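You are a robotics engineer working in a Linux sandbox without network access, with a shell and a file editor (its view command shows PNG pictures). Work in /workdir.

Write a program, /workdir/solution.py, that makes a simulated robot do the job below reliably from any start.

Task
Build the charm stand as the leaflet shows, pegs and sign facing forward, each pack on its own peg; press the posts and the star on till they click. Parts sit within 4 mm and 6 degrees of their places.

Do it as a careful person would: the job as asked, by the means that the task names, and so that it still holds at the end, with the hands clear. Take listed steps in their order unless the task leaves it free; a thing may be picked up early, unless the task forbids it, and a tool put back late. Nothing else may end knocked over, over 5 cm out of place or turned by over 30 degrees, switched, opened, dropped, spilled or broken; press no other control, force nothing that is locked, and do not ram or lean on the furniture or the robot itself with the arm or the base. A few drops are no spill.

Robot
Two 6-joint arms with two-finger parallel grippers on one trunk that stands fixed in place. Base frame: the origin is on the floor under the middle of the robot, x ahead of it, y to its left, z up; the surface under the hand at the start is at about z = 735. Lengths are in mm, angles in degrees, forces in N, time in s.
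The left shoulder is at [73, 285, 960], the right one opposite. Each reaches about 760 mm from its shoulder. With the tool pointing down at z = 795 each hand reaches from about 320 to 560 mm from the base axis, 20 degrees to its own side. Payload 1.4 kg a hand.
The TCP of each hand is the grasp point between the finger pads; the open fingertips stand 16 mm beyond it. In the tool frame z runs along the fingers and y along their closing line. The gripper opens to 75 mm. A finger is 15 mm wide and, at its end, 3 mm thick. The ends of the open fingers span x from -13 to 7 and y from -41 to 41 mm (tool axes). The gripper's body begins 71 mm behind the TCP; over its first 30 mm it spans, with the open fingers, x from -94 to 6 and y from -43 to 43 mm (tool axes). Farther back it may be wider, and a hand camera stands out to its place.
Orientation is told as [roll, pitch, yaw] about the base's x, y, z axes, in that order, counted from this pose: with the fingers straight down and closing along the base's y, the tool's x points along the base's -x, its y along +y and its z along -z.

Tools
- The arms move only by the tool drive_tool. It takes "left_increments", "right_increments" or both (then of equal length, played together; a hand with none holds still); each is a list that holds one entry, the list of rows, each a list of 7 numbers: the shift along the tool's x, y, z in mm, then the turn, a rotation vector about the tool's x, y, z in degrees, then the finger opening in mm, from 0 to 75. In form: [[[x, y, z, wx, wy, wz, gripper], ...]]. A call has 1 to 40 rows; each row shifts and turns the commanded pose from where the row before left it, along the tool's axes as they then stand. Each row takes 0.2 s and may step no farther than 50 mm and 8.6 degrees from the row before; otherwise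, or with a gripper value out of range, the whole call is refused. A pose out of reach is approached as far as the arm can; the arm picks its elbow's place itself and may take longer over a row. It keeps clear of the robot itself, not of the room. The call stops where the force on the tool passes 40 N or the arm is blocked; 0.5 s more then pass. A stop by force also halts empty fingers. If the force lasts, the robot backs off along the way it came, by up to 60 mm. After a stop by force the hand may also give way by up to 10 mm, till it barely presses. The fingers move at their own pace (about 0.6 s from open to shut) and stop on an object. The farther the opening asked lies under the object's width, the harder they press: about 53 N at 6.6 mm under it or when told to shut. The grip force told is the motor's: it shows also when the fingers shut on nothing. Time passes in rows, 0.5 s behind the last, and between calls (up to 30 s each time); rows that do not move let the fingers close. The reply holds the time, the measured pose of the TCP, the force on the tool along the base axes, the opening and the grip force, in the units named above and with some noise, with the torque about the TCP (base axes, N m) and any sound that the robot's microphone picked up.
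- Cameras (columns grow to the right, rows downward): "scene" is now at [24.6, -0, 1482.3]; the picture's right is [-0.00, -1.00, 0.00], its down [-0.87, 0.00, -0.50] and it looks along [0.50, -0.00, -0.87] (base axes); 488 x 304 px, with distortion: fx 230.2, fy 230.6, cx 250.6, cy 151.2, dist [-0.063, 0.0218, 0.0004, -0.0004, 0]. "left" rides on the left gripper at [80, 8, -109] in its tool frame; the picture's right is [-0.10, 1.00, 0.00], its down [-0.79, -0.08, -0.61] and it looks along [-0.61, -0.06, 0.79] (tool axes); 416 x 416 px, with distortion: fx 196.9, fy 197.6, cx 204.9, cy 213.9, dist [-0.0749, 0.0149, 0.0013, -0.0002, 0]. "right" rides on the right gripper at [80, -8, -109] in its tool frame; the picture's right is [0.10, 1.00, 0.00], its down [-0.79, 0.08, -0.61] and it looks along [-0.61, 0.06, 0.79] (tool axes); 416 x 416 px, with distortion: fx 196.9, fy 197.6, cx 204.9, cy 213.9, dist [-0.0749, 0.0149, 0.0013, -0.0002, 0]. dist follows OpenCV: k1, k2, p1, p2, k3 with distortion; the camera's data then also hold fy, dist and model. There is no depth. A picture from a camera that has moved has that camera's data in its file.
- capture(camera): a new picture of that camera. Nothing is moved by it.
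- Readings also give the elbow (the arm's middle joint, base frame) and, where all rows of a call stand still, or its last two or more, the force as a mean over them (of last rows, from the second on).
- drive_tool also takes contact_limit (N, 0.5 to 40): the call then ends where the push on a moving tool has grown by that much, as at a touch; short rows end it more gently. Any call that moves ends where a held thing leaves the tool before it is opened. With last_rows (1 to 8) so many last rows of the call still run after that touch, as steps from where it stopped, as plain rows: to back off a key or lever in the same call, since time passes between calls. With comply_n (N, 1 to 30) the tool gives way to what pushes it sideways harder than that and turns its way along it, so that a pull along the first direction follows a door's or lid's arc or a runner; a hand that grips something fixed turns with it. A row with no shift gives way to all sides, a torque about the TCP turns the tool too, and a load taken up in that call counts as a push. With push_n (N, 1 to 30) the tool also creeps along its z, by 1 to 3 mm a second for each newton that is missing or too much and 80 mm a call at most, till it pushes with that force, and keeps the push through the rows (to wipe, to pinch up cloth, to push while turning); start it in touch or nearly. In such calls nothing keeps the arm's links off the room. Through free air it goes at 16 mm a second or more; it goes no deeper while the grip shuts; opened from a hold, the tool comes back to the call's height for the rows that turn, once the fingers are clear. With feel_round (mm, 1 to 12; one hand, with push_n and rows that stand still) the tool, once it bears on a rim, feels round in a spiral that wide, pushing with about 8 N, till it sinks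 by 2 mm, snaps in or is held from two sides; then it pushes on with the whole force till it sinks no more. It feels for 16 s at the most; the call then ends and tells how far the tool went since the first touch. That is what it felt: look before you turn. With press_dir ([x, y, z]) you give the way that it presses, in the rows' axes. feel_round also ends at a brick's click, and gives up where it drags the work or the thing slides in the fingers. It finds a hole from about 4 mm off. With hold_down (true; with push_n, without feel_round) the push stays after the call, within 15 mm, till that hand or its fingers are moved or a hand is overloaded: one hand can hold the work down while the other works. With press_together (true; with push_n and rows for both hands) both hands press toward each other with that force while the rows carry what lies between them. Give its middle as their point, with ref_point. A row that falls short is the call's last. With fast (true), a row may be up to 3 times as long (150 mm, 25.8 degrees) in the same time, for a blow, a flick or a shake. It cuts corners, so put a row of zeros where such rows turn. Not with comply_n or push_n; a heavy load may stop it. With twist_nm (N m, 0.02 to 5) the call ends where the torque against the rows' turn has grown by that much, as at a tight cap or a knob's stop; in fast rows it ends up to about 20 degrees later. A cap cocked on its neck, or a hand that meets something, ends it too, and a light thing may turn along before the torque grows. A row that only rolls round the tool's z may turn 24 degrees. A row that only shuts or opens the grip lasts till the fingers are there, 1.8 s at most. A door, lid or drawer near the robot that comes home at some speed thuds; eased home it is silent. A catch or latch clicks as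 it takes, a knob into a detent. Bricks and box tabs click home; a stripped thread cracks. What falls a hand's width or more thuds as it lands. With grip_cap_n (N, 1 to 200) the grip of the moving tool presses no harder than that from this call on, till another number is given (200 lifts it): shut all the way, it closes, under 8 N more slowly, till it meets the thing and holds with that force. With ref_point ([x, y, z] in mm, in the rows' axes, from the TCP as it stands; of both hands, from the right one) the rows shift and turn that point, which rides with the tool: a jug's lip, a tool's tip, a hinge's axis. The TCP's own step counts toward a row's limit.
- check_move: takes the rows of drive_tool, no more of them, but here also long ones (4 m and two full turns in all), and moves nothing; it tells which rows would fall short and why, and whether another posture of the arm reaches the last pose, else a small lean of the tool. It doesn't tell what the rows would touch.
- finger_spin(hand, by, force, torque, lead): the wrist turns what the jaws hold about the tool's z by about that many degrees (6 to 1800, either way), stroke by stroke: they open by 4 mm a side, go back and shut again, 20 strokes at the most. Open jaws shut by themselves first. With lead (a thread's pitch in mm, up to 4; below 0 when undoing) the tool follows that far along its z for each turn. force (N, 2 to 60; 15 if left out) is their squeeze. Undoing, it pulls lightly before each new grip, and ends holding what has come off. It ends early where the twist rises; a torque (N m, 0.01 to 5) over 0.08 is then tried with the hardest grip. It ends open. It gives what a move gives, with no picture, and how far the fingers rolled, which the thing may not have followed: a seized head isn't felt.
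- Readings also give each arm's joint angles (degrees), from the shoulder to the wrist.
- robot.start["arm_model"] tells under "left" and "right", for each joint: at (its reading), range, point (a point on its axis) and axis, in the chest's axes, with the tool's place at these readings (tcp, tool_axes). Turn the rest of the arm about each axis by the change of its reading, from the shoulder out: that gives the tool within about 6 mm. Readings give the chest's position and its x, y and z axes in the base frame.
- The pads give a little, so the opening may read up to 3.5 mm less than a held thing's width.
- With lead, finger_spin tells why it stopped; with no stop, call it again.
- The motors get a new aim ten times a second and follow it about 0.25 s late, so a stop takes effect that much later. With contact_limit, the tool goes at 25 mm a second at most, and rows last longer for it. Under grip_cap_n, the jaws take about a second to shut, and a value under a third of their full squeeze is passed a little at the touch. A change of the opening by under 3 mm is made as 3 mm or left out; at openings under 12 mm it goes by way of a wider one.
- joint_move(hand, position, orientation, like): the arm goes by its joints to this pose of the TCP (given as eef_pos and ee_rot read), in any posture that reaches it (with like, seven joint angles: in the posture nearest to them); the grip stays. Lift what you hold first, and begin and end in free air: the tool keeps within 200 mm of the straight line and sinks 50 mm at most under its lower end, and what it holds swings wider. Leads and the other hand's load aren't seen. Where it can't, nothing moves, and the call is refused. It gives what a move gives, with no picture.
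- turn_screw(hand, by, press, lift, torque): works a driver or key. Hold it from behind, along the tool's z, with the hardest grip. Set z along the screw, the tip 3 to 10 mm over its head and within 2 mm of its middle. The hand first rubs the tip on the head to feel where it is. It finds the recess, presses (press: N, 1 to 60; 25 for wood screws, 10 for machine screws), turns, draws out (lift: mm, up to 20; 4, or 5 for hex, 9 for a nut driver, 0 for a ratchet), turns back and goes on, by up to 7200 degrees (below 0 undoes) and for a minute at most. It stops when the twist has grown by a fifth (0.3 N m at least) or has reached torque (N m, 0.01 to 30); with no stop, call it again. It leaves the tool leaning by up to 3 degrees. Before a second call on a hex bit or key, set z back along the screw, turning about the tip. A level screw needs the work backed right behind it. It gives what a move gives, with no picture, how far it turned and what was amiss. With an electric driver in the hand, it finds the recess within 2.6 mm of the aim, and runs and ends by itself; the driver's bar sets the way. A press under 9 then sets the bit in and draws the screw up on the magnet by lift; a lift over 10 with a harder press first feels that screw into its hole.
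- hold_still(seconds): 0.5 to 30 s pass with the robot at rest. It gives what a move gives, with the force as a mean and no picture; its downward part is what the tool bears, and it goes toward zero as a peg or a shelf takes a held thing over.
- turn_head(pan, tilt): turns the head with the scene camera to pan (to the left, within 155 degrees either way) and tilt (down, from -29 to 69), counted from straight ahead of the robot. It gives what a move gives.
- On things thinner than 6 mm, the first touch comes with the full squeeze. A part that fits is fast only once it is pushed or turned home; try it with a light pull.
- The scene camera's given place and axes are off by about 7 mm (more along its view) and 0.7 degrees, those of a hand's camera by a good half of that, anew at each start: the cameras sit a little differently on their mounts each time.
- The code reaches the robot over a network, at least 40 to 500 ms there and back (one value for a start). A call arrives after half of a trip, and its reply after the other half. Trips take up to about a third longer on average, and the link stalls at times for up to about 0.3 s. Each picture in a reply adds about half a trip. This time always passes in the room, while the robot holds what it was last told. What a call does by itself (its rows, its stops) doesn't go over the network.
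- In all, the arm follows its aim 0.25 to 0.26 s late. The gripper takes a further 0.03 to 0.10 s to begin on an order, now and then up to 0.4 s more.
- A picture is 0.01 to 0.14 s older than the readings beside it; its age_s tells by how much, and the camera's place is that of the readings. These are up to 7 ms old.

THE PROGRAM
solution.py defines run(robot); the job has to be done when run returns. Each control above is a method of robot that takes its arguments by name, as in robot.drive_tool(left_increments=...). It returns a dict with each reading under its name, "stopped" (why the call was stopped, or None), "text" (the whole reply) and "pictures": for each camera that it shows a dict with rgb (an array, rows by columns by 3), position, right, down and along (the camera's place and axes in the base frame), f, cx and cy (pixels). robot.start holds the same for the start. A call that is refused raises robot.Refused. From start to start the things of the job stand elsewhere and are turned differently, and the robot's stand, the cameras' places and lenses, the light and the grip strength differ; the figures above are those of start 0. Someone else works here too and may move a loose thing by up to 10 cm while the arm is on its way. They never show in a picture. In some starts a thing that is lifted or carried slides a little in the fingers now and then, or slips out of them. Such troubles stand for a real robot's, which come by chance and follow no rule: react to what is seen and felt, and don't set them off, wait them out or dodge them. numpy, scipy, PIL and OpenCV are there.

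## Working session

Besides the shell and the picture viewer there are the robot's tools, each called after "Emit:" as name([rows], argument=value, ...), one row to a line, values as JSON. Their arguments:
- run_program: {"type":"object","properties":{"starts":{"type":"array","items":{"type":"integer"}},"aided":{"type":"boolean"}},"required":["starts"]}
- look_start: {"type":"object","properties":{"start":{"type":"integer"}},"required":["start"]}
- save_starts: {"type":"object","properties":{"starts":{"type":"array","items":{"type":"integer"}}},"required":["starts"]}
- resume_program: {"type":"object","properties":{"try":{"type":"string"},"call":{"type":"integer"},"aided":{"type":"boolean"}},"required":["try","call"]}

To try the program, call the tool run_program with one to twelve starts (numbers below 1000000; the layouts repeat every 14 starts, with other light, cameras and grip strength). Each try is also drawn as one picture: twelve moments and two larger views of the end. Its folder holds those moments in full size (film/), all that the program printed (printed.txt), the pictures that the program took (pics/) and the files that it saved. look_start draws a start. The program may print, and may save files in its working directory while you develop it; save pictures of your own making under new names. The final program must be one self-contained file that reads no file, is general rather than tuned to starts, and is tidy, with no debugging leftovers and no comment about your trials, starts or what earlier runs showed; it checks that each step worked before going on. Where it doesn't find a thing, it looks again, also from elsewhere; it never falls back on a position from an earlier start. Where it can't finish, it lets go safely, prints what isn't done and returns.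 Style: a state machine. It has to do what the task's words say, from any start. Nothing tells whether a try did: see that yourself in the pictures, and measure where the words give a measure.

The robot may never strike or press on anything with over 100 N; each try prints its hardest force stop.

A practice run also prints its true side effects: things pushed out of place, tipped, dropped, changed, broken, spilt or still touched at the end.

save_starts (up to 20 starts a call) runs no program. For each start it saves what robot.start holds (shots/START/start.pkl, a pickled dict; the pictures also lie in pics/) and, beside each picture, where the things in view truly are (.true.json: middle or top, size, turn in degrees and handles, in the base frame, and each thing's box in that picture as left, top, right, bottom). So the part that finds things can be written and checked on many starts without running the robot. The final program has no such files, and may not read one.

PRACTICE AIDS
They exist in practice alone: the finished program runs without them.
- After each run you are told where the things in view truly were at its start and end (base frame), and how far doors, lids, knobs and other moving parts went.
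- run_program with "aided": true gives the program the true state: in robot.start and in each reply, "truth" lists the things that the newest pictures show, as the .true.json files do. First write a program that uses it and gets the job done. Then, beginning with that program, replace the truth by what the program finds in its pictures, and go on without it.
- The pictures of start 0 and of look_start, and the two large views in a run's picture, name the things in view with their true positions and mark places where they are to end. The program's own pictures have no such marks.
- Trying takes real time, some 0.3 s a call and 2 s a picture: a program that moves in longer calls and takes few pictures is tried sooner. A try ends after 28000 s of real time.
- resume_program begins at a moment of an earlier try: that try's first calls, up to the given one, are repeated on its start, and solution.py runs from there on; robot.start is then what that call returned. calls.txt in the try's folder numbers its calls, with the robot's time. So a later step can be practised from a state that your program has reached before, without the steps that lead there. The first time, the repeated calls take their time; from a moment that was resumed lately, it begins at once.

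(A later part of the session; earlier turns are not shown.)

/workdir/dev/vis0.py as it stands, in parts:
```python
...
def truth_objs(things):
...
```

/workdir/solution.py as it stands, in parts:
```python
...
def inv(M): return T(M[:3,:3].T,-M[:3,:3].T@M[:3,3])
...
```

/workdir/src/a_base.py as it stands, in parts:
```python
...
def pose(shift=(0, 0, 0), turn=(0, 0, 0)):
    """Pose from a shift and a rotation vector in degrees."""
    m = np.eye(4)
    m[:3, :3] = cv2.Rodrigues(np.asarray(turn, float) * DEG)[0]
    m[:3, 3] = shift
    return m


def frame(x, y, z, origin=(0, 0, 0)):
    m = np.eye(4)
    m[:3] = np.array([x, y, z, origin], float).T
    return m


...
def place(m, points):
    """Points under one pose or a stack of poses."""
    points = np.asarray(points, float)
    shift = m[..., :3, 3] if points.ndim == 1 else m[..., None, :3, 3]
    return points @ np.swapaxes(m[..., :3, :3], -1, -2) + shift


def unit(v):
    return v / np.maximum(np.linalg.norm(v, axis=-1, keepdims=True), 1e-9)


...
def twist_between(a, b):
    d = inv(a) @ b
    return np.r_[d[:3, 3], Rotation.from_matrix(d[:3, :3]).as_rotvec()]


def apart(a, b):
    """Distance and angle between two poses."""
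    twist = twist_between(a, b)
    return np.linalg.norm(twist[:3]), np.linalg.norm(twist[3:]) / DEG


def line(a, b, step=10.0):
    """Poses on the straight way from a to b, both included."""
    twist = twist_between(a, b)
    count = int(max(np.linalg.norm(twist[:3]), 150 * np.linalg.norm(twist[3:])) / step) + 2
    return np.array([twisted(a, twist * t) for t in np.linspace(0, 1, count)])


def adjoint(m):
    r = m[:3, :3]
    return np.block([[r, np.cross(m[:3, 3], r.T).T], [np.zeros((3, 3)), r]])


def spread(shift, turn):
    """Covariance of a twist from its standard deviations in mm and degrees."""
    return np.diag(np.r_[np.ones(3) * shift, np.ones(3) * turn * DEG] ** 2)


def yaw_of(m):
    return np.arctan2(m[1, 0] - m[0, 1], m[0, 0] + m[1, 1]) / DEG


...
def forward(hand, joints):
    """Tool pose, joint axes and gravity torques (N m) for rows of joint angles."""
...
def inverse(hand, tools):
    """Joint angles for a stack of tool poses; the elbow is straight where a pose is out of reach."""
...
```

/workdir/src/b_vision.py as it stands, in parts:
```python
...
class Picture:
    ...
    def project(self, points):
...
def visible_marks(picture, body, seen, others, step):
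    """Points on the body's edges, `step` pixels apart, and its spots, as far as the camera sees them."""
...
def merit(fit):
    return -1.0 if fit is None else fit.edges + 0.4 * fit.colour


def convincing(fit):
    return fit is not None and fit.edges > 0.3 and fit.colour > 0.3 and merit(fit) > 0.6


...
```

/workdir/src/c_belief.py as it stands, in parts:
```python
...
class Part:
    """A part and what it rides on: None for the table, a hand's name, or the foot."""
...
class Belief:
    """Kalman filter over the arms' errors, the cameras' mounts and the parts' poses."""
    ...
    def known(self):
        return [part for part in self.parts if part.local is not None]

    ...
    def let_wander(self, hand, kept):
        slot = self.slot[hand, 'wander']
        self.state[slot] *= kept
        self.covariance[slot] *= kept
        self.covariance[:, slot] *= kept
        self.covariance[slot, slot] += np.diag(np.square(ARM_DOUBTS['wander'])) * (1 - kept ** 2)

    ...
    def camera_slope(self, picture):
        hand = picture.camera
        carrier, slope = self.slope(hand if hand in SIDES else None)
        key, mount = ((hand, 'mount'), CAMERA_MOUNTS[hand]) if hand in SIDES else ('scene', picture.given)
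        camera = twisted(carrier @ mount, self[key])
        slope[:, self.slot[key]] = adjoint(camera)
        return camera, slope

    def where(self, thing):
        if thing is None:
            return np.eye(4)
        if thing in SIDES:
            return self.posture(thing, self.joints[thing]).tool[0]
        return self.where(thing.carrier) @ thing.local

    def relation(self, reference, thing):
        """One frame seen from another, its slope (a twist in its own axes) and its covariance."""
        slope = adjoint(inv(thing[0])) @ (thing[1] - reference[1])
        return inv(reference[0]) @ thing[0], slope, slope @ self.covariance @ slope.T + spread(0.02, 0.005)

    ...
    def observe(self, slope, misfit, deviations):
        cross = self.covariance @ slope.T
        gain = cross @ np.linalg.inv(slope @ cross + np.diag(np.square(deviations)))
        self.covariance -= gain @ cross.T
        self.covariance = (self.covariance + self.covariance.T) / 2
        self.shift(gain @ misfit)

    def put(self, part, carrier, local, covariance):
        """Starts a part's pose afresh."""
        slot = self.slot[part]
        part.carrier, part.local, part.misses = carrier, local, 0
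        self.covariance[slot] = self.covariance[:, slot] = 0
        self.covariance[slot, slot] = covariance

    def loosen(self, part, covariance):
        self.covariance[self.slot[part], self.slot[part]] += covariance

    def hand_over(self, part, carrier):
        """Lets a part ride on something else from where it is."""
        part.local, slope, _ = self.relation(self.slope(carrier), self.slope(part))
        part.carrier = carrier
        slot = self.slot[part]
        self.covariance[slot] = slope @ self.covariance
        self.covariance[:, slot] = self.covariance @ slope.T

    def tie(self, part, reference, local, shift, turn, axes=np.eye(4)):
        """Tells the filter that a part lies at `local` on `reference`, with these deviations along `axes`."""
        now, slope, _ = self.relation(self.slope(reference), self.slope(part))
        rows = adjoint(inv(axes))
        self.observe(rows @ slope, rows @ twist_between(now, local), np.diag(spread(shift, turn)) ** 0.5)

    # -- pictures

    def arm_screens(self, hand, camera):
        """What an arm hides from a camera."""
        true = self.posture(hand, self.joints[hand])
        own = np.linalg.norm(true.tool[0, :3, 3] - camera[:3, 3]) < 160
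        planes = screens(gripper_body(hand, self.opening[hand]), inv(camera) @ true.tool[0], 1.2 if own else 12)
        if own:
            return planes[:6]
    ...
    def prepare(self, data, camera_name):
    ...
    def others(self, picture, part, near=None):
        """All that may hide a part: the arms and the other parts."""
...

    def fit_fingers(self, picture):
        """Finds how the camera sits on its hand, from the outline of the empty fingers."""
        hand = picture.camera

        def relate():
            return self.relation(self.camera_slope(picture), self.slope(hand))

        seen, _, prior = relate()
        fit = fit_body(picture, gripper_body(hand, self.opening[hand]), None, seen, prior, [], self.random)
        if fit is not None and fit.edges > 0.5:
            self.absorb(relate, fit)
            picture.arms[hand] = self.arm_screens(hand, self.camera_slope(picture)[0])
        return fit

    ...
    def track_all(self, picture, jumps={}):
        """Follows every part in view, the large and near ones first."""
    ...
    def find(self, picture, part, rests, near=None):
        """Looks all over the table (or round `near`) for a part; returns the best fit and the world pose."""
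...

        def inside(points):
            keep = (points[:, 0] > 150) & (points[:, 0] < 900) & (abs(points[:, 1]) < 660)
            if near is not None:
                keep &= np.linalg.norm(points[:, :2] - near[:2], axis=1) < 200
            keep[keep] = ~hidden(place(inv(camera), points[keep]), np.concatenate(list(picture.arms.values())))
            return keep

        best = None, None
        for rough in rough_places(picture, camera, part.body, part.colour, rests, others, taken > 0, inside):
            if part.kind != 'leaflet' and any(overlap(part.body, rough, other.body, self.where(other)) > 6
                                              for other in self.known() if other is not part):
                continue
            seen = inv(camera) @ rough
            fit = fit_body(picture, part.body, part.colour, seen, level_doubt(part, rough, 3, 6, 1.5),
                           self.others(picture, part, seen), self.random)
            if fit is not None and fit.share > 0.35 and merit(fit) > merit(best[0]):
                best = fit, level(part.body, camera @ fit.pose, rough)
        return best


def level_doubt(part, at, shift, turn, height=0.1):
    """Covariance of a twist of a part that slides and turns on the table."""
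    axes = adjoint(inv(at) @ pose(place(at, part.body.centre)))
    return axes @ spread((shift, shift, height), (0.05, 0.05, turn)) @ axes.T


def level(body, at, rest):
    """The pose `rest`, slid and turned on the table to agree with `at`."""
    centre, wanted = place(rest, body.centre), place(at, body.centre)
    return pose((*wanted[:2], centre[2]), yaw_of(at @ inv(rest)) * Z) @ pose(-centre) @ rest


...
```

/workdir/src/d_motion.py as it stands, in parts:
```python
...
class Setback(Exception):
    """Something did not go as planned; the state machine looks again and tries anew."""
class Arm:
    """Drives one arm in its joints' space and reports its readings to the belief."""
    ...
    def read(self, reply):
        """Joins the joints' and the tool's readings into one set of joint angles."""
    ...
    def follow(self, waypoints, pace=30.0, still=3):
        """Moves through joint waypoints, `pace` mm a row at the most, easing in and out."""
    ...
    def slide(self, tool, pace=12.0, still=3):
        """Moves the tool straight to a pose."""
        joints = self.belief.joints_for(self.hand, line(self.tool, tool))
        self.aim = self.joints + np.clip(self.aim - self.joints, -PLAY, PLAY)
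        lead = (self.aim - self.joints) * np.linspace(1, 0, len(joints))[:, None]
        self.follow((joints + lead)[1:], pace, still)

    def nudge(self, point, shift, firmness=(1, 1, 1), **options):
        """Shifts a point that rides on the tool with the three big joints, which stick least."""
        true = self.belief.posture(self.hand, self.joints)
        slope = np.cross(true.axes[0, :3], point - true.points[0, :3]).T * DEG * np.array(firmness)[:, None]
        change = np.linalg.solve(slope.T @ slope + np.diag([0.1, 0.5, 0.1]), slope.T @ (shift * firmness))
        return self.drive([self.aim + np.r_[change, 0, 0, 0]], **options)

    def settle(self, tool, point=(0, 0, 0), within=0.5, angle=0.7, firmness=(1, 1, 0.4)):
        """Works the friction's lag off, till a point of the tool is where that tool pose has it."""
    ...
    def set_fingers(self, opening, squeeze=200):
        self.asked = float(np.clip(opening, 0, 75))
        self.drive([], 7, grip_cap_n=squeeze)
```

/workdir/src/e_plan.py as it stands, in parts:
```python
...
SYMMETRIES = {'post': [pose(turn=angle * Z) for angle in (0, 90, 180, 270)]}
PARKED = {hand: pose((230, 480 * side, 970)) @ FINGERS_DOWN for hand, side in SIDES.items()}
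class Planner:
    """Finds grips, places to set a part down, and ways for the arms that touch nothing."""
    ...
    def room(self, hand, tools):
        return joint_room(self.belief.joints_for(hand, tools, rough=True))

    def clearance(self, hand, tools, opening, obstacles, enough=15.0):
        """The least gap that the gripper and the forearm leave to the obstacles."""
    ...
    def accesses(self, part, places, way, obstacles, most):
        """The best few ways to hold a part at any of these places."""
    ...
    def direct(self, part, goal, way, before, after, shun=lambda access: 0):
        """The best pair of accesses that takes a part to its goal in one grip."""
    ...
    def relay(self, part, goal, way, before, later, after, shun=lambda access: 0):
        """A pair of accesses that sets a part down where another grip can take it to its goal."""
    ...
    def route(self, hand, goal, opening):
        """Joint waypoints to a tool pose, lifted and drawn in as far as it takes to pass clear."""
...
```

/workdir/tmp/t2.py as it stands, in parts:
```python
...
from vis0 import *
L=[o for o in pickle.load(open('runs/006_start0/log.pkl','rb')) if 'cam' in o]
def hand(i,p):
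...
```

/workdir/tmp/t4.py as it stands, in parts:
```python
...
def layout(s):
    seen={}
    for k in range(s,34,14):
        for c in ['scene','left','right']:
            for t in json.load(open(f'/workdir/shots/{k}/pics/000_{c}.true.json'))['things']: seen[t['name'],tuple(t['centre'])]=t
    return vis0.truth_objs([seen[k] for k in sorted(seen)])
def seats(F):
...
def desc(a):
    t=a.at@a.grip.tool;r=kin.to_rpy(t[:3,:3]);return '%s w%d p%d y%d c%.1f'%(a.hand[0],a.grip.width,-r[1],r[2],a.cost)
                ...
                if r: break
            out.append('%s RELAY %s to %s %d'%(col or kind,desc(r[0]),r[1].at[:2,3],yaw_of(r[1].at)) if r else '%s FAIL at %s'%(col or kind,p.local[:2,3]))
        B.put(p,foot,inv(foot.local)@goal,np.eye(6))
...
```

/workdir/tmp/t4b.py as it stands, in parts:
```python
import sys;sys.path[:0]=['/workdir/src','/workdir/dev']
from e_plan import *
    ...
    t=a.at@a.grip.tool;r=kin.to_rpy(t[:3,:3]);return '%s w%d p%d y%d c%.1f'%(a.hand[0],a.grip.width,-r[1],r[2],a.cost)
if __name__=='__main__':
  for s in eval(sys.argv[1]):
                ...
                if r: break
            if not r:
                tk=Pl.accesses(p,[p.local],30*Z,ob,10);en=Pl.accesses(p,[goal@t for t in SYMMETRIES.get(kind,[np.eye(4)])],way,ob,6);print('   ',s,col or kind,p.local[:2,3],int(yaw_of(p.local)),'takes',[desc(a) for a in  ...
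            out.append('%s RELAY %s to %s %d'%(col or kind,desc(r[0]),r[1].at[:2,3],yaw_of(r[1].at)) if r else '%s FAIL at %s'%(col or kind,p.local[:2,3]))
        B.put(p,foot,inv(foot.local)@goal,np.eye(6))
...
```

```bash
cd /workdir; python3 - <<'E'
import sys;sys.path.insert(0,'tmp')
from t4 import *
for s in range(14): print(s,len(layout(s)),end='; ')
print([(n[:9],M[:2,3]) for k,M,n in layout(3)])
E
```

```text
0 18; 1 15; 2 18; 3 20; 4 17; 5 15; 6 18; 7 15; 8 21; 9 15; 10 15; 11 17; 12 15; 13 15; [('blue bear', array([ 535., -348.])), ('green hea', array([ 396., -332.])), ('header si', array([605., 211.])), ('peg rail', array([320., 257.])), ('peg rail', array([470., 279.])), ('pink hear', array([ 337., -290.])), ('pink hear', array([ 337., -289.])), ('purple he', array([ 445., -304.])), ('purple he', array([ 446., -304.])), ('red bear ', array([ 605., -186.])), ('square po', array([ 534., -197.])), ('square po', array([ 534., -196.])), ('square po', array([ 572., -404.])), ('square po', array([ 576., -275.])), ('square po', array([ 576., -274.])), ('square po', array([ 578., -330.])), ('stand foo', array([433.,   0.])), ('star topp', array([595.,  -5.])), ('yellow be', array([ 308., -211.])), ('yellow be', array([ 308., -210.]))]
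```

```bash
cd /workdir; python3 - <<'E'
s=open('tmp/t4.py').read()
s=s.replace("    return vis0.truth_objs([seen[k] for k in sorted(seen)])","""    out=[]
    for o in vis0.truth_objs([seen[k] for k in sorted(seen)]):
        if not any(np.linalg.norm(o[1][:3,3]-p[1][:3,3])<5 for p in out): out.append(o)
    return out""")
s=s.replace("""            out.append('%s RELAY""","""            if not r:
                tk=Pl.accesses(p,[p.local],30*Z,ob,10);print('   ',s,col or kind,p.local[:2,3],int(yaw_of(p.local)),'takes',[desc(a) for a in tk[:3]])
            out.append('%s RELAY""")
open('tmp/t4.py','w').write(s)
E
python3 tmp/t4.py "range(14)" | python3 -c "
import sys
for l in sys.stdin:
    a=l.rstrip().split(' | ');print(a[0] if l[0]==' ' else ' '.join(a[0].split()[:2])+' '+' | '.join(x for x in a[1:] if 'FAIL' in x or 'RELAY' in x or x[:4] in('sign','star')))"
```

```text
0 9s red RELAY r w18 p22 y89 c1.2 to [ 510. -300.] -40 | yellow RELAY r w18 p14 y82 c1.2 to [ 300. -210.] -59 | green RELAY r w18 p22 y-86 c1.1 to [ 270. -420.] 20 | sign l w5 p52 y-37 c3.1>c3.1 | star r w32 p14 y26 c1.3>c1.3
1 12s yellow RELAY r w18 p14 y94 c1.2 to [ 300. -210.] -59 | pink RELAY r w40 p7 y5 c0.9 to [ 300. -300.] 59 | sign l w20 p45 y-88 c0.8>c2.1 | star r w32 p22 y13 c1.1>c1.3
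2 6s red RELAY r w40 p7 y-2 c1.6 to [ 390. -210.] 0 | yellow RELAY r w40 p14 y-6 c0.7 to [ 330. -210.] 59 | sign l w20 p29 y-83 c0.0>c1.3 | star r w8 p37 y64 c0.1>c1.6
    3 star [595.  -5.] 24 takes []
3 9s yellow RELAY r w40 p7 y8 c0.9 to [ 300. -180.] -59 | sign l w20 p45 y-84 c1.8>c2.1 | star FAIL at [595.  -5.]
    4 star [580.  -4.] -25 takes []
4 10s red RELAY r w2 p37 y88 c3.5 to [ 450. -300.] -20 | yellow RELAY r w18 p22 y86 c1.1 to [ 450. -300.] -20 | pink RELAY r w18 p14 y75 c1.2 to [ 300. -210.] -59 | sign l w5 p52 y-32 c3.1>c3.1 | star FAIL at [580.  -4.]
5 7s sign l w5 p52 y-32 c3.1>c3.1 | star r w8 p45 y72 c0.3>c1.9
6 3s sign l w20 p30 y-85 c0.8>c1.3 | star r w8 p52 y82 c0.6>c1.9
    7 star [608.  64.] 25 takes []
7 6s red RELAY r w40 p14 y-4 c1.0 to [ 360. -120.] 0 | sign l w5 p52 y5 c3.1>c3.1 | star FAIL at [608.  64.]
8 7s sign l w5 p52 y-34 c3.1>c3.1 | star r w8 p45 y79 c0.3>c1.9
9 5s blue RELAY r w18 p22 y-75 c1.1 to [ 570. -450.] 59 | sign l w5 p52 y-34 c3.1>c3.1 | star r w8 p37 y79 c0.4>c1.6
10 6s yellow RELAY r w18 p14 y125 c1.2 to [ 300. -210.] -59 | sign l w5 p52 y-34 c3.1>c3.1 | star r w8 p29 y88 c0.2>c1.4
11 7s pink RELAY r w40 p0 y14 c1.2 to [ 300. -240.] 59 | green RELAY r w40 p0 y26 c1.2 to [ 270. -360.] 59 | sign l w20 p45 y-88 c0.5>c2.1 | star RELAY r w8 p7 y75 c0.9 to [ 540. -150.] 0
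12 7s sign l w20 p45 y-60 c0.5>c2.1 | star r w8 p29 y76 c0.4>c1.4
    13 star [679. -78.] 14 takes []
13 6s red RELAY r w40 p14 y-9 c0.7 to [ 570. -210.] 59 | sign l w5 p52 y-19 c3.1>c3.1 | star FAIL at [679. -78.]
```

```bash
cd /workdir/src && df -h /workdir | tail -1; cat > f_job.py <<'E'
from e_plan import *  # dev


# ---------------------------------------------------------------- the job

Seat = namedtuple('Seat', 'kind colour tier y')
PACK_ROWS = ('red', 'yellow', 'blue'), ('pink', 'purple', 'green')
TIER_HEIGHT = POST_SHOULDER + RAIL_TOP
PACK_FORWARD, PACK_DROP = 30.5, HOLE_TOP - PEG_RADIUS * 2 ** 0.5 - PEG_HEIGHT
PACK_LIFT = 4.5  # over its hanging place, a pack has the peg in the middle of its hole
STEPS = [step for tier, row in enumerate(PACK_ROWS) for step in (
    [Seat('post', 'wood', tier, y) for y in (STUD_APART, -STUD_APART)],
    [Seat('rail', 'white', tier, 0)],
    [Seat('pack', colour, tier, y) for colour, y in zip(row, (PEG_APART, 0, -PEG_APART))])]
STEPS += [[Seat('sign', 'teal', 1, 0)], [Seat('star', 'gold', 1, 0)]]
# How far a part slides on, and from where it comes.
DEPTHS = {'post': 14.0, 'rail': 28.0, 'sign': 14.0, 'star': 8.0}
WAYS = {'pack': -42 * X + PACK_LIFT * Z, **{kind: (depth + 16) * Z for kind, depth in DEPTHS.items()}}
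FACING_YAWS = {'foot': range(-40, 41, 8), 'leaflet': range(-30, 31, 6), 'sign': range(-88, 89, 8),
               'rail': range(-88, 89, 8), 'pack': range(-90, 90, 15), 'post': range(-45, 45, 15),
               'star': range(-90, 90, 30)}
SLIDE_IN_GRIP = spread((4, 0.5, 4), (1, 6, 1))

Move = namedtuple('Move', 'part seat take leave')


def seat_on_foot(seat):
    """A part's place on the finished stand, in the foot's frame."""
    rail = FOOT_TOP + seat.tier * TIER_HEIGHT + POST_SHOULDER
    z = {'post': rail - POST_SHOULDER, 'rail': rail, 'pack': rail - PACK_DROP, 'sign': rail + RAIL_TOP,
         'star': rail + RAIL_TOP + SIGN_TOP}[seat.kind]
    return pose((STUD_BACK - PACK_FORWARD * (seat.kind == 'pack'), seat.y, z))


class Job:
    def __init__(self, robot):
        self.robot = robot
        self.foot = Part('foot', 'wood')
        seats = [seat for step in STEPS for seat in step]
        order = ['sign', 'rail', 'pack', 'post', 'star']
        self.parts = [self.foot, Part('leaflet', 'white')] + sorted(
            (Part(seat.kind, seat.colour) for seat in seats), key=lambda part: order.index(part.kind))
        self.belief = Belief(self.parts)
        self.planner = Planner(self.belief)
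        self.arms = {hand: Arm(robot, self.belief, hand) for hand in SIDES}
        self.built = {}
        self.move = None
        self.setbacks = 0

    # -- looking

    def look(self, camera, jumps={}, fingers=False):
        picture = self.belief.prepare(self.robot.capture(camera=camera)['pictures'][camera], camera)
        note_before(self, picture, jumps)  # dev
        if fingers:
            self.belief.fit_fingers(picture)
        self.belief.track_all(picture, jumps)
        note_picture(self, picture)  # dev
        return picture

    def discover(self, picture, part, near=None):
        """Seeks a part in a picture and takes it into the belief if it is there."""
        fit, at = self.belief.find(picture, part, [(np.eye(4), FACING_YAWS[part.kind])], near)
        note('discover', part, fit and (fit.edges, fit.colour, fit.share), at)  # dev
        if not convincing(fit):
            return False
        self.belief.put(part, None, at, level_doubt(part, at, 30, 5))
        if part.kind != 'leaflet':
            self.belief.absorb_found(picture, part, fit)
        return True

    def view(self, hand, target, pitch, yaw, distance=320):
        """Takes a hand to where its camera sees a point past the fingers."""
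        options = sorted(itertools.product((0, 12, -12, 25, 38), (0, 20, -20, 40, -40), (0, 70)),
                         key=lambda o: abs(o[0]) + abs(o[1]) / 2 + o[2] / 5)
        for more_pitch, more_yaw, farther in options:
            turn = pose(target, (yaw + more_yaw) * Z) @ pose(turn=-(pitch + more_pitch) * Y) @ FINGERS_DOWN
            tool = turn @ pose(-CAMERA_MOUNTS[hand][:3, 3] - unit(np.array([-0.3, 0, 0.95])) * (distance + farther))
            if self.planner.room(hand, tool)[0] > 6 and self.planner.clearance(
                    hand, tool[None], 75, self.planner.obstacles(), 45) >= 45 and tool[2, 3] > TABLE + 100:
                self.go(hand, tool)
                return True
        return False

    def go(self, hand, tool):
        """Takes a hand to a pose by a clear way, with the other hand out of it."""
        arm = self.arms[hand]
        for other in SIDES:
            if other != hand:
                self.park(other)
        arm.follow(self.planner.route(hand, tool, max(arm.asked, arm.opening)))

    def park(self, hand):
        arm = self.arms[hand]
        if abs(arm.joints - inverse(hand, PARKED[hand])[0]).max() > 12:
            arm.follow(self.planner.route(hand, PARKED[hand], arm.opening))

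    # -- states

    def survey(self):
        self.robot.turn_head(pan=0, tilt=55)
        for hand, arm in self.arms.items():
            arm.follow(inverse(hand, line(forward(hand, arm.joints).tool[0], PARKED[hand], 40)))
        picture = self.look('scene')
        for part in self.parts:
            self.discover(picture, part)
        note_picture(self, picture)  # dev
        return self.calibrate

    def calibrate(self):
        foot = self.belief.where(self.foot)[:3, 3]
        for hand, side in SIDES.items():
            own = [at[:3, 3] for at in map(self.belief.where, filter(lambda part: part.loose, self.belief.known()))
                   if side * (at[1, 3] - foot[1]) > 0]
            middle = np.mean(own or [foot], 0)
            for target, pitch, yaw in ((foot + 40 * side * Y, 20, -20 * side), ((foot + middle) / 2, 35, -40 * side),
                                       (middle, 15, -75 * side), (middle, 35, 10 * side)):
                if self.view(hand, target, pitch, yaw):
                    self.look(hand, fingers=True)
        return self.choose

    def goal(self, seat):
        """Where a part is to go, by the parts that it goes on."""
        foot = self.belief.where(self.foot)
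        nominal = foot @ seat_on_foot(seat)
        if seat.kind in ('rail', 'sign'):
            mates = [Seat('post', 'wood', seat.tier, y) for y in (STUD_APART, -STUD_APART)]
        elif seat.kind == 'post':
            mates = [seat._replace(tier=0)] * seat.tier
        else:
            mates = [Seat('rail', 'white', seat.tier, 0) if seat.kind == 'pack' else Seat('sign', 'teal', 1, 0)]
        if not mates or not all(mate in self.built for mate in mates):
            return nominal
        goals = [self.belief.where(self.built[mate]) @ inv(seat_on_foot(mate)) @ seat_on_foot(seat) for mate in mates]
        if len(mates) == 1:
            return goals[0]
        left, right = (place(self.belief.where(self.built[mate]), (POST_TOP - 5) * Z) for mate in mates)
        y = unit((left - right) * (1, 1, 0))
        return frame(np.cross(y, Z), y, Z, (*(left + right)[:2] / 2, nominal[2, 3]))

    def choose(self):
        step = next((step for step in STEPS if not all(seat in self.built for seat in step)), None)
        if step is None:
            return self.finish
        seats = [seat for seat in step if seat not in self.built]
        pairs = [(seat, part) for seat in (seats[:1] if seats[0].kind == 'post' else seats) for part in self.belief.known()
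                 if part.loose and (part.kind, part.colour) == seat[:2]]
        moves = []
        for seat, part in pairs:
            obstacles = self.planner.obstacles(part)
            plan = self.planner.direct(part, self.goal(seat), WAYS[seat.kind], obstacles, obstacles)
            if plan:
                moves.append(Move(part, seat, *plan))
        for seat, part in [] if moves else pairs:
            obstacles = self.planner.obstacles(part)
            plan = self.planner.relay(part, self.goal(seat), WAYS[seat.kind], obstacles, obstacles, obstacles)
            if plan:
                moves.append(Move(part, None, *plan))
        if not moves:
            return self.finish
        self.move = min(moves, key=lambda move: move.take.cost + move.leave.cost)
        note('move', self.move.part, self.move.seat, self.move.take, self.move.leave)  # dev
        return self.pick

    def pick(self):
        part, _, take, _ = self.move
        belief, arm = self.belief, self.arms[take.hand]
        arm.asked = take.opening
        self.go(take.hand, pose(take.back) @ take.at @ take.grip.tool)
        for share in (0.2, None):
            self.look(take.hand, {part: level_doubt(part, belief.where(part), 4, 8)})
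            if not convincing(part.fit):
                raise Setback(f'the {part} is not where it was')
            tool = belief.where(part) @ take.grip.tool
            if share:
                if apart(arm.tool, pose(take.back) @ tool)[0] > 4:
                    arm.slide(pose(take.back) @ tool, still=0)
                arm.slide(pose(share * take.back) @ tool)
        arm.settle(tool, within=0.9, angle=1.2, firmness=(1, 1, 1))
        arm.set_fingers(0, 20 if part.kind == 'pack' else 200)
        note('closed', arm.opening, arm.squeeze)  # dev
        if not take.grip.width - 4 < arm.opening < take.grip.width + 3:
            raise Setback(f'the fingers missed the {part}')
        belief.hand_over(part, take.hand)
        axes = adjoint(take.grip.tool)
        belief.loosen(part, axes @ spread((0.7, 2, 0.7), (2, 1, 2)) @ axes.T)
        belief.tie(part, take.hand, inv(take.grip.tool), (50, 0.7, 50), (1.5, 50, 1.5), take.grip.tool)
        arm.slide(pose(30 * Z) @ arm.tool)
        return self.carry

    def target(self):
        """The held part's goal as it is now believed, turned as the move has it."""
        _, seat, _, leave = self.move
        if seat is None:
            return leave.at
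        return min((self.goal(seat) @ turn for turn in SYMMETRIES.get(seat.kind, [np.eye(4)])),
                   key=lambda at: apart(at, leave.at)[1])

    def tool_for(self, offset):
        return pose(offset) @ self.target() @ inv(self.move.part.local)

    def look_at_held(self):
        part, _, take, _ = self.move
        axes = adjoint(inv(part.local))
        self.look(take.hand, {part: axes @ SLIDE_IN_GRIP @ axes.T})
        if not convincing(part.fit):
            raise Setback(f'the {part} does not show in the hand')

    def align(self, offset, within):
        """Brings the held part to its goal, shifted by `offset`, looking until the picture agrees."""
        part, _, take, _ = self.move
        arm = self.arms[take.hand]
        for attempt in range(4):
            self.look_at_held()
            tool = self.tool_for(offset)
            miss = twist_between(pose(offset) @ self.target(), self.belief.where(part))
            note('align', miss[:3], miss[3:] / DEG)  # dev
            if attempt and np.linalg.norm(miss[:2]) < within and np.linalg.norm(miss[3:]) < 1.2 * DEG:
                return
            if apart(arm.tool, tool)[0] > 4:
                arm.slide(tool)
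            arm.settle(tool, part.local[:3, 3], within / 2, 0.4 if part.kind in ('rail', 'sign') else 0.7)

    def carry(self):
        part, seat, take, _ = self.move
        self.go(take.hand, self.tool_for(WAYS[seat.kind] if seat else 25 * Z))
        return self.set_down if seat is None else self.hang if seat.kind == 'pack' else self.fit_on

    def lower(self, step, until):
        """Lowers the held part on its goal's line in small steps; returns its height at the first touch."""
        part, _, take, _ = self.move
        arm = self.arms[take.hand]
        free = []
        for _ in range(40):
            here = self.belief.where(part)[:3, 3]
            lag = self.target()[:3, 3] - here
            note('lower', -lag, arm.force, twist_between(self.target(), self.belief.where(part))[3:] / DEG)  # dev
            if len(free) > 1 and arm.force[2] > np.median(free) + 6 or -lag[2] < until + 0.3:
                break
            free.append(arm.force[2])
            arm.nudge(here, np.r_[0.7 * lag[:2], max(-step, lag[2] + until)])
        return -lag[2], np.median(free)

    def fit_on(self):
        part, seat, take, _ = self.move
        arm = self.arms[take.hand]
        self.align((DEPTHS[seat.kind] + 4) * Z, 0.6)
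        height, free = self.lower(1.5, -3)
        self.look_at_held()
        note('touch', height, twist_between(self.target(), self.belief.where(part))[:3])  # dev
        if seat.kind in ('post', 'star'):
            for _ in range(14):
                if 'click' in arm.heard or arm.force[2] > free + 30:
                    break
                arm.nudge(self.belief.where(part)[:3, 3], -1.5 * Z)
                note('press', twist_between(self.target(), self.belief.where(part))[:3], arm.force)  # dev
            self.look_at_held()
            note('pressed', twist_between(self.target(), self.belief.where(part))[:3])  # dev
        for _ in range(4):
            if arm.force[2] < free + 4:
                break
            arm.nudge(self.belief.where(part)[:3, 3], (arm.force[2] - free) / 6 * Z)
        return self.let_go

    def hang(self):
        part, _, take, _ = self.move
        arm = self.arms[take.hand]
        back = self.target()[:3, 0]
        self.align(PACK_LIFT * Z + (PACK_FORWARD + PEG_TIP - 7) * back, 1.0)
        for ahead in (-22, -15, -8, 0):
            arm.settle(self.tool_for(PACK_LIFT * Z + ahead * back), place(part.local, 53 * Z), 1.2, 1.5, (1, 1, 1))
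            note('thread', ahead, arm.force)  # dev
        self.look_at_held()
        arm.settle(self.tool_for(0.8 * Z), place(part.local, 53 * Z), 0.8, 1.5, (1, 1, 1))
        return self.let_go

    def set_down(self):
        self.look_at_held()
        arm = self.arms[self.move.take.hand]
        arm.slide(self.tool_for(6 * Z))
        arm.settle(self.tool_for(5 * Z), within=2, angle=1)
        self.lower(2, 0)
        return self.let_go

    def let_go(self):
        part, seat, take, leave = self.move
        belief, arm = self.belief, self.arms[take.hand]
        at = belief.where(part)
        arm.set_fingers(leave.opening)
        belief.let_wander(take.hand, 0.7)
        if seat is None:
            at = level(part.body, at, leave.at)
            belief.put(part, None, at, level_doubt(part, at, 2, 3))
        else:
            belief.put(part, self.foot, inv(belief.where(self.foot)) @ self.goal(seat), spread(1.5, 1.5))
            self.built[seat] = part
        arm.slide(pose(leave.back) @ arm.tool)
        self.look(take.hand, {part: spread(5, 5)})
        if seat:
            miss = twist_between(seat_on_foot(seat), part.local)
            note('check', part, miss[:3], miss[3:] / DEG)  # dev
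        return self.choose

    def finish(self):
        for hand in SIDES:
            self.park(hand)
        self.look('scene')
        return None

    def run(self):
        state = self.survey
        while state:
            try:
                note('STATE', state.__name__)  # dev
                state = state()
            except Setback as setback:
                print(setback)
                return


def run(robot):
    robot = start_notes(robot)  # dev
    try:  # dev
        Job(robot).run()
    finally:  # dev
        end_notes()  # dev
E
python3 - <<'E'
s=open('c_belief.py').read()
s=s.replace('''    def fit_fingers(self''','''    def absorb_found(self, picture, part, fit):
        """Binds a part that `find` has found to the camera that saw it."""
        seen, slope, _ = self.relation(self.camera_slope(picture), self.slope(part))
        flat = adjoint(inv(pose(place(self.where(part), part.body.centre))) @ self.where(part))[:2]
        self.observe(flat @ slope, flat @ twist_between(seen, fit.pose), [1.5, 1.5])

    def fit_fingers(self''')
s=s.replace("if fit is not None and fit.share > 0.35 and merit(fit) > merit(best[0]):","if fit is not None and fit.share > 0.35 and worth(fit) > worth(best[0]):")
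s=s.replace('''        best = None, None
        for rough''','''        def worth(fit):
            return merit(fit) - (0.25 * (1 - fit.share) if fit else 0)

        best = None, None
        for rough''')
open('c_belief.py','w').write(s)
E
cat > ../dev/notes_hook.py <<'E'


# ---- dev hooks
import sys as _sys, time as _time, pickle as _pickle, traceback as _tb
_N = {'calls': 0, 'log': [], 'out': None, 't0': 0, 'time': 0, 'truth': None}
np.set_printoptions(precision=1, suppress=True, linewidth=200)


class _Robot:
    def __init__(s, r):
        s._r = r; s.start = r.start

    def __getattr__(s, k):
        f = getattr(s._r, k)
        def g(**kw):
            o = f(**kw); _N['calls'] += 1; _N['time'] = o.get('time', _N['time']); _N['truth'] = o.get('truth'); _N['last'] = o
            return o
        return g


def _fmt(a):
    if type(a).__name__ == 'Access':
        t = a.at @ a.grip.tool
        r = Rotation.from_matrix(t[:3, :3] @ FINGERS_DOWN[:3, :3].T).as_euler('xyz', degrees=True)
        return '<%s w%g at%s pitch%d yaw%d open%d back%s c%.1f>' % (a.hand, a.grip.width, t[:3, 3].round(), -r[1], r[2], a.opening, a.back.round(), a.cost)
    if isinstance(a, np.ndarray) and a.shape == (4, 4):
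        return '%s/%.0f' % (a[:3, 3], yaw_of(a))
    if isinstance(a, (float, np.floating)):
        return '%.2f' % a
    if type(a) is tuple:
        return '(' + ' '.join(map(_fmt, a)) + ')'
    if type(a).__name__ == 'Seat':
        return '%s%d@%d' % (a.kind, a.tier, a.y)
    return str(a)


def note(*a):
    if _N['out']:
        print('%d %.0f' % (_N['calls'], _N['time']), *map(_fmt, a), file=_N['out'], flush=True)


def start_notes(robot):
    _N.update(calls=0, log=[], out=open('out.txt', 'w'), t0=_time.time(), c0=_time.process_time())
    return _Robot(robot)


def end_notes():
    note('real', _time.time() - _N['t0'], 'cpu', _time.process_time() - _N['c0'])
    if _sys.exc_info()[0]: note(_tb.format_exc())
    _pickle.dump(_N['log'], open('log.pkl', 'wb'))


def note_drive(arm, reply, rows, options):
    extra = {k: v for k, v in reply.items() if not k.startswith(('left', 'right', 'chest', 'head')) and k not in ('text', 'time', 'truth', 'pictures') and v}
    if extra: note('   reply', extra)
    _N['log'].append(dict(kind='drive', call=_N['calls'], hand=arm.hand, aim=arm.aim, joints=arm.joints, rows=rows, options=options, reply={k: v for k, v in reply.items() if k != 'truth'}))


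def _snap(job):
    b = job.belief
    return dict(state=b.state.copy(), cov=b.covariance.copy(), joints=dict(b.joints), opening=dict(b.opening), mats=dict(b.mats),
                parts=[(p.kind, p.colour, b.parts.index(p.carrier) if isinstance(p.carrier, Part) else p.carrier, p.local, p.misses) for p in b.parts])


def note_before(job, picture, jumps):
    _N['before'] = _snap(job); _N['jumps'] = {job.parts.index(p): j for p, j in jumps.items()}


def note_picture(job, picture):
    b = job.belief; after = _snap(job); after['cov'] = None
    data = dict(_N['last']['pictures'][picture.camera]); data['rgb'] = cv2.imencode('.png', data['rgb'])[1]
    _N['log'].append(dict(kind='pic', call=_N['calls'], camera=picture.camera, data=data, before=_N['before'], jumps=_N['jumps'], after=after, truth=_N['truth'],
                          fits=[p.fit and (p.fit.edges, p.fit.colour, p.fit.share) for p in b.parts]))
    note('  pic', picture.camera, ' '.join('%s%s:%d/%d/%d' % ('*' * (job.parts.index(p) in _N['jumps']), str(p)[:4].strip(), p.fit.edges * 100, p.fit.colour * 100, p.fit.share * 100) + '!' * (not convincing(p.fit))
                                          for p in b.known() if p.fit and (job.parts.index(p) in _N['jumps'] or p.kind == 'foot' or not convincing(p.fit) and p.fit.share > .3)))
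E
cat > ../dev/build.py <<'E'
"""python3 dev/build.py [final] [extra.py]"""
import sys,glob,re
final='final' in sys.argv
out=[]
for f in sorted(glob.glob('/workdir/src/[a-z]_*.py')):
    dedent=None
    for l in open(f).read().split('\n'):
        if re.match(r'from [a-z]_\w+ import \*',l): continue
        if final and l.rstrip().endswith('# dev'):
            if l.strip().startswith('try:'): dedent=True
            if l.strip().startswith('finally:'): dedent=None
            continue
        out.append(l[4:] if final and dedent else l)
s=re.sub(r'\n{4,}','\n\n\n','\n'.join(out)).rstrip()+'\n'
if not final:
    s+=open('/workdir/dev/notes_hook.py').read()
    for a in sys.argv[1:]: s+='\n'+open(a).read()
open('/workdir/solution.py','w').write(s);compile(s,'solution.py','exec');print(len(s.split('\n')),'lines')
E
cat > ../dev/replay.py <<'E'
"""python3 dev/replay.py run "[calls]" scale ncols [crop] [raw] -> tmp/a.png"""
import sys,glob,pickle,importlib;sys.path[:0]=['/workdir/src','/workdir/dev']
from f_job import *
np.set_printoptions(precision=2,suppress=True,linewidth=200)
def rundir(n): return sorted(glob.glob(f'/workdir/runs/{int(n):03d}_*'))[0]
def load(n): return pickle.load(open(rundir(n)+'/log.pkl','rb'))
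def restore(s):
    parts=[Part(k,c) for k,c,*_ in s['parts']];B=Belief(parts);B.state=s['state'].copy()
    if s['cov'] is not None: B.covariance=s['cov'].copy()
    B.joints=dict(s['joints']);B.opening=dict(s['opening']);B.mats=dict(s['mats'])
    for p,(k,c,car,loc,m) in zip(parts,s['parts']): p.carrier=parts[car] if isinstance(car,int) else car;p.local=loc;p.misses=m
    return B
def data(e):
    d=dict(e['data']);d['rgb']=cv2.imdecode(d['rgb'],1);return d
def draw(B,pic,rgb,k=3,raw=False):
    im=cv2.resize(np.ascontiguousarray(rgb[:,:,::-1]),None,fx=k,fy=k,interpolation=cv2.INTER_CUBIC);cam=B.camera_slope(pic)[0]
    for p in [] if raw else B.known():
        seen=inv(cam)@B.where(p);m=visible_marks(pic,p.body,seen,B.others(pic,p,seen),6/k)
        for u in pic.project(place(seen,m.points)):
            x,y=np.round((u+.5)*k-.5).astype(int);d=1+(k>1.6);im[y:y+d,x:x+d]=(0,0,255) if p.kind!='pack' else (0,255,0)
    return im
def sheet(ims,nc):
    h=max(i.shape[0] for i in ims);w=max(i.shape[1] for i in ims)
    ims=[cv2.copyMakeBorder(i,0,h-i.shape[0],0,w-i.shape[1],0) for i in ims]
    while len(ims)%nc: ims.append(ims[0]*0)
    cv2.imwrite('/workdir/tmp/a.png',np.vstack([np.hstack(ims[i:i+nc]) for i in range(0,len(ims),nc)]))
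if __name__=='__main__':
    L={e['call']:e for e in load(sys.argv[1]) if e['kind']=='pic'};k=float(sys.argv[3]);ims=[]
    crop=eval(sys.argv[5]) if len(sys.argv)>5 else (0,130,416,416)
    for c in eval(sys.argv[2]):
        if c not in L: continue
        e=L[c];B=restore(e['after']);d=data(e);im=draw(B,B.prepare(d,e['camera']),d['rgb'],k,'raw' in sys.argv)
        if e['camera']!='scene': im=im[::-1,::-1]
        l,t,r,b=(np.array(crop if e['camera']!='scene' or len(sys.argv)>5 else (36,0,452,286))*k).astype(int);im=np.ascontiguousarray(im[t:b,l:r])
        cv2.putText(im,str(c),(4,18),0,.7,(0,255,255),2);ims.append(im)
    sheet(ims,int(sys.argv[4]))
E
cd /workdir; python3 dev/build.py
```

```text
/dev/vda        252G  1.8G   80G   3% /
1676 lines
```

Emit:
run_program(starts=[12], aided=true)

```text
start 12: the program ran to its end; ended at 76 s after 25 calls; force stops 0; side effects: none; picture: runs/010_start12/film.png
truly, at the start (base frame, mm): peg rail middle [398.0, 228.0, 742.0], turned -85.0 degrees; red bear pack middle [455.0, -310.0, 768.0], turned -69.0 degrees; yellow bear pack middle [333.0, -213.0, 768.0], turned -55.0 degrees; blue bear pack middle [502.0, -479.0, 768.0], turned -102.0 degrees; peg rail middle [526.0, 212.0, 742.0], turned -89.0 degrees; pink heart pack middle [310.0, -352.0, 768.0], turned -58.0 degrees; purple heart pack middle [469.0, -412.0, 768.0], turned -83.0 degrees; green heart pack middle [299.0, -480.0, 768.0], turned -74.0 degrees; header sign middle [654.0, 190.0, 757.0], turned -60.0 degrees; square post middle [541.0, -244.0, 782.0], turned -98.0 degrees; square post middle [552.0, -291.0, 782.0], turned -112.0 degrees; square post middle [550.0, -403.0, 782.0], turned -120.0 degrees; square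 post middle [621.0, -462.0, 782.0], turned -95.0 degrees; star topper middle [557.0, -85.0, 754.0], turned -104.0 degrees; stand foot middle [433.0, -100.0, 751.0], turned -90.0 degrees
truly, at the end (base frame, mm): peg rail middle [398.0, 228.0, 742.0], turned -85.0 degrees; red bear pack middle [455.0, -310.0, 768.0], turned -69.0 degrees; yellow bear pack middle [333.0, -213.0, 768.0], turned -55.0 degrees; blue bear pack middle [502.0, -479.0, 768.0], turned -102.0 degrees; peg rail middle [526.0, 212.0, 742.0], turned -89.0 degrees; pink heart pack middle [310.0, -352.0, 768.0], turned -58.0 degrees; purple heart pack middle [469.0, -412.0, 768.0], turned -83.0 degrees; green heart pack middle [299.0, -480.0, 768.0], turned -74.0 degrees; header sign middle [654.0, 190.0, 757.0], turned -60.0 degrees; square post middle [541.0, -244.0, 782.0], turned -98.0 degrees; square post middle [552.0, -291.0, 782.0], turned -112.0 degrees; square post middle [550.0, -403.0, 782.0], turned -120.0 degrees; square post middle [621.0, -462.0, 782.0], turned -95.0 degrees; star topper middle [557.0, -85.0, 754.0], turned -104.0 degrees; leaflet middle [725.0, -177.0, 868.0], turned -98.0 degrees; stand foot middle [433.0, -100.0, 751.0], turned -90.0 degrees
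the right arm does not get to its place
```

```bash
cd /workdir && ls && wc -l src/* dev/* && cat runs/010_start12/out.txt | head -100
```

```text
dev
pics
runs
shots
solution.py
src
start0
tmp
   331 src/a_base.py
   268 src/b_vision.py
   347 src/c_belief.py
   106 src/d_motion.py
   227 src/e_plan.py
   326 src/f_job.py
    31 dev/ba0.py
    26 dev/base0.py
    28 dev/bot1.py
    18 dev/build.py
    49 dev/errfit.py
    63 dev/fit0.py
    46 dev/kin.py
    24 dev/kin0.py
    75 dev/notes_hook.py
    36 dev/replay.py
    13 dev/sheet.py
     7 dev/up.py
   117 dev/vis0.py
  2138 total
0 0 STATE survey
4 6   pic scene 
4 6 discover foot (0.93 1.00 1.00) [422.8 -96.6 735. ]/-0
4 6 discover leaflet (0.86 0.89 1.00) [ 627.3 -160.9  735. ]/-8
4 6 discover sign (0.91 0.85 1.00) [644.6 195.2 735. ]/29
4 6 discover rail (0.86 1.00 1.00) [408.9 235.3 735. ]/4
4 6 discover rail (0.83 1.00 1.00) [537.4 217.6 735. ]/1
4 6 discover red pack (0.86 0.81 1.00) [ 444.9 -307.1  735. ]/18
4 6 discover yellow pack (0.86 0.86 1.00) [ 321.3 -209.9  735. ]/33
4 6 discover blue pack (0.66 0.98 1.00) [ 489.7 -474.8  735. ]/-7
4 6 discover pink pack (0.69 1.00 1.00) [ 299.6 -348.8  735. ]/33
4 6 discover purple pack (0.68 1.00 1.00) [ 454.1 -403.5  735. ]/14
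4 6 discover green pack (0.74 0.97 1.00) [ 287.7 -477.5  735. ]/16
4 6 discover post (0.82 1.00 1.00) [ 529.9 -240.   735. ]/-8
4 6 discover post (0.81 1.00 1.00) [ 539.7 -287.8  735. ]/-40
4 6 discover post (0.78 0.99 1.00) [ 605.9 -455.6  735. ]/-8
4 6 discover post (0.78 0.99 1.00) [ 537.5 -398.3  735. ]/-23
4 6 discover star (0.77 0.96 1.00) [545.3 -81.8 735. ]/61
4 6   pic scene 
4 6 STATE calibrate
6 28   pic left foot:94/99/97
8 32   pic left foot:94/99/100
10 37   pic left foot:97/99/62
12 42   pic left foot:92/99/41
15 52   pic right foot:95/100/92
17 56   pic right foot:91/99/86
19 60   pic right foot:87/99/71
21 65   pic right foot:91/95/45
21 65 STATE choose
21 65 move post post0@112 <right w22 at[ 613. -456.  779.] pitch37 yaw-5 open42 back[-24.   2.  47.] c0.1> <right w22 at[450.  12. 797.] pitch37 yaw90 open42 back[  0. -24.  47.] c0.1>
21 65 STATE pick
23 73   pic right *post:88/100/100
25 76   pic right *post:92/100/100
25 76 real 78.17 cpu 25.24
```

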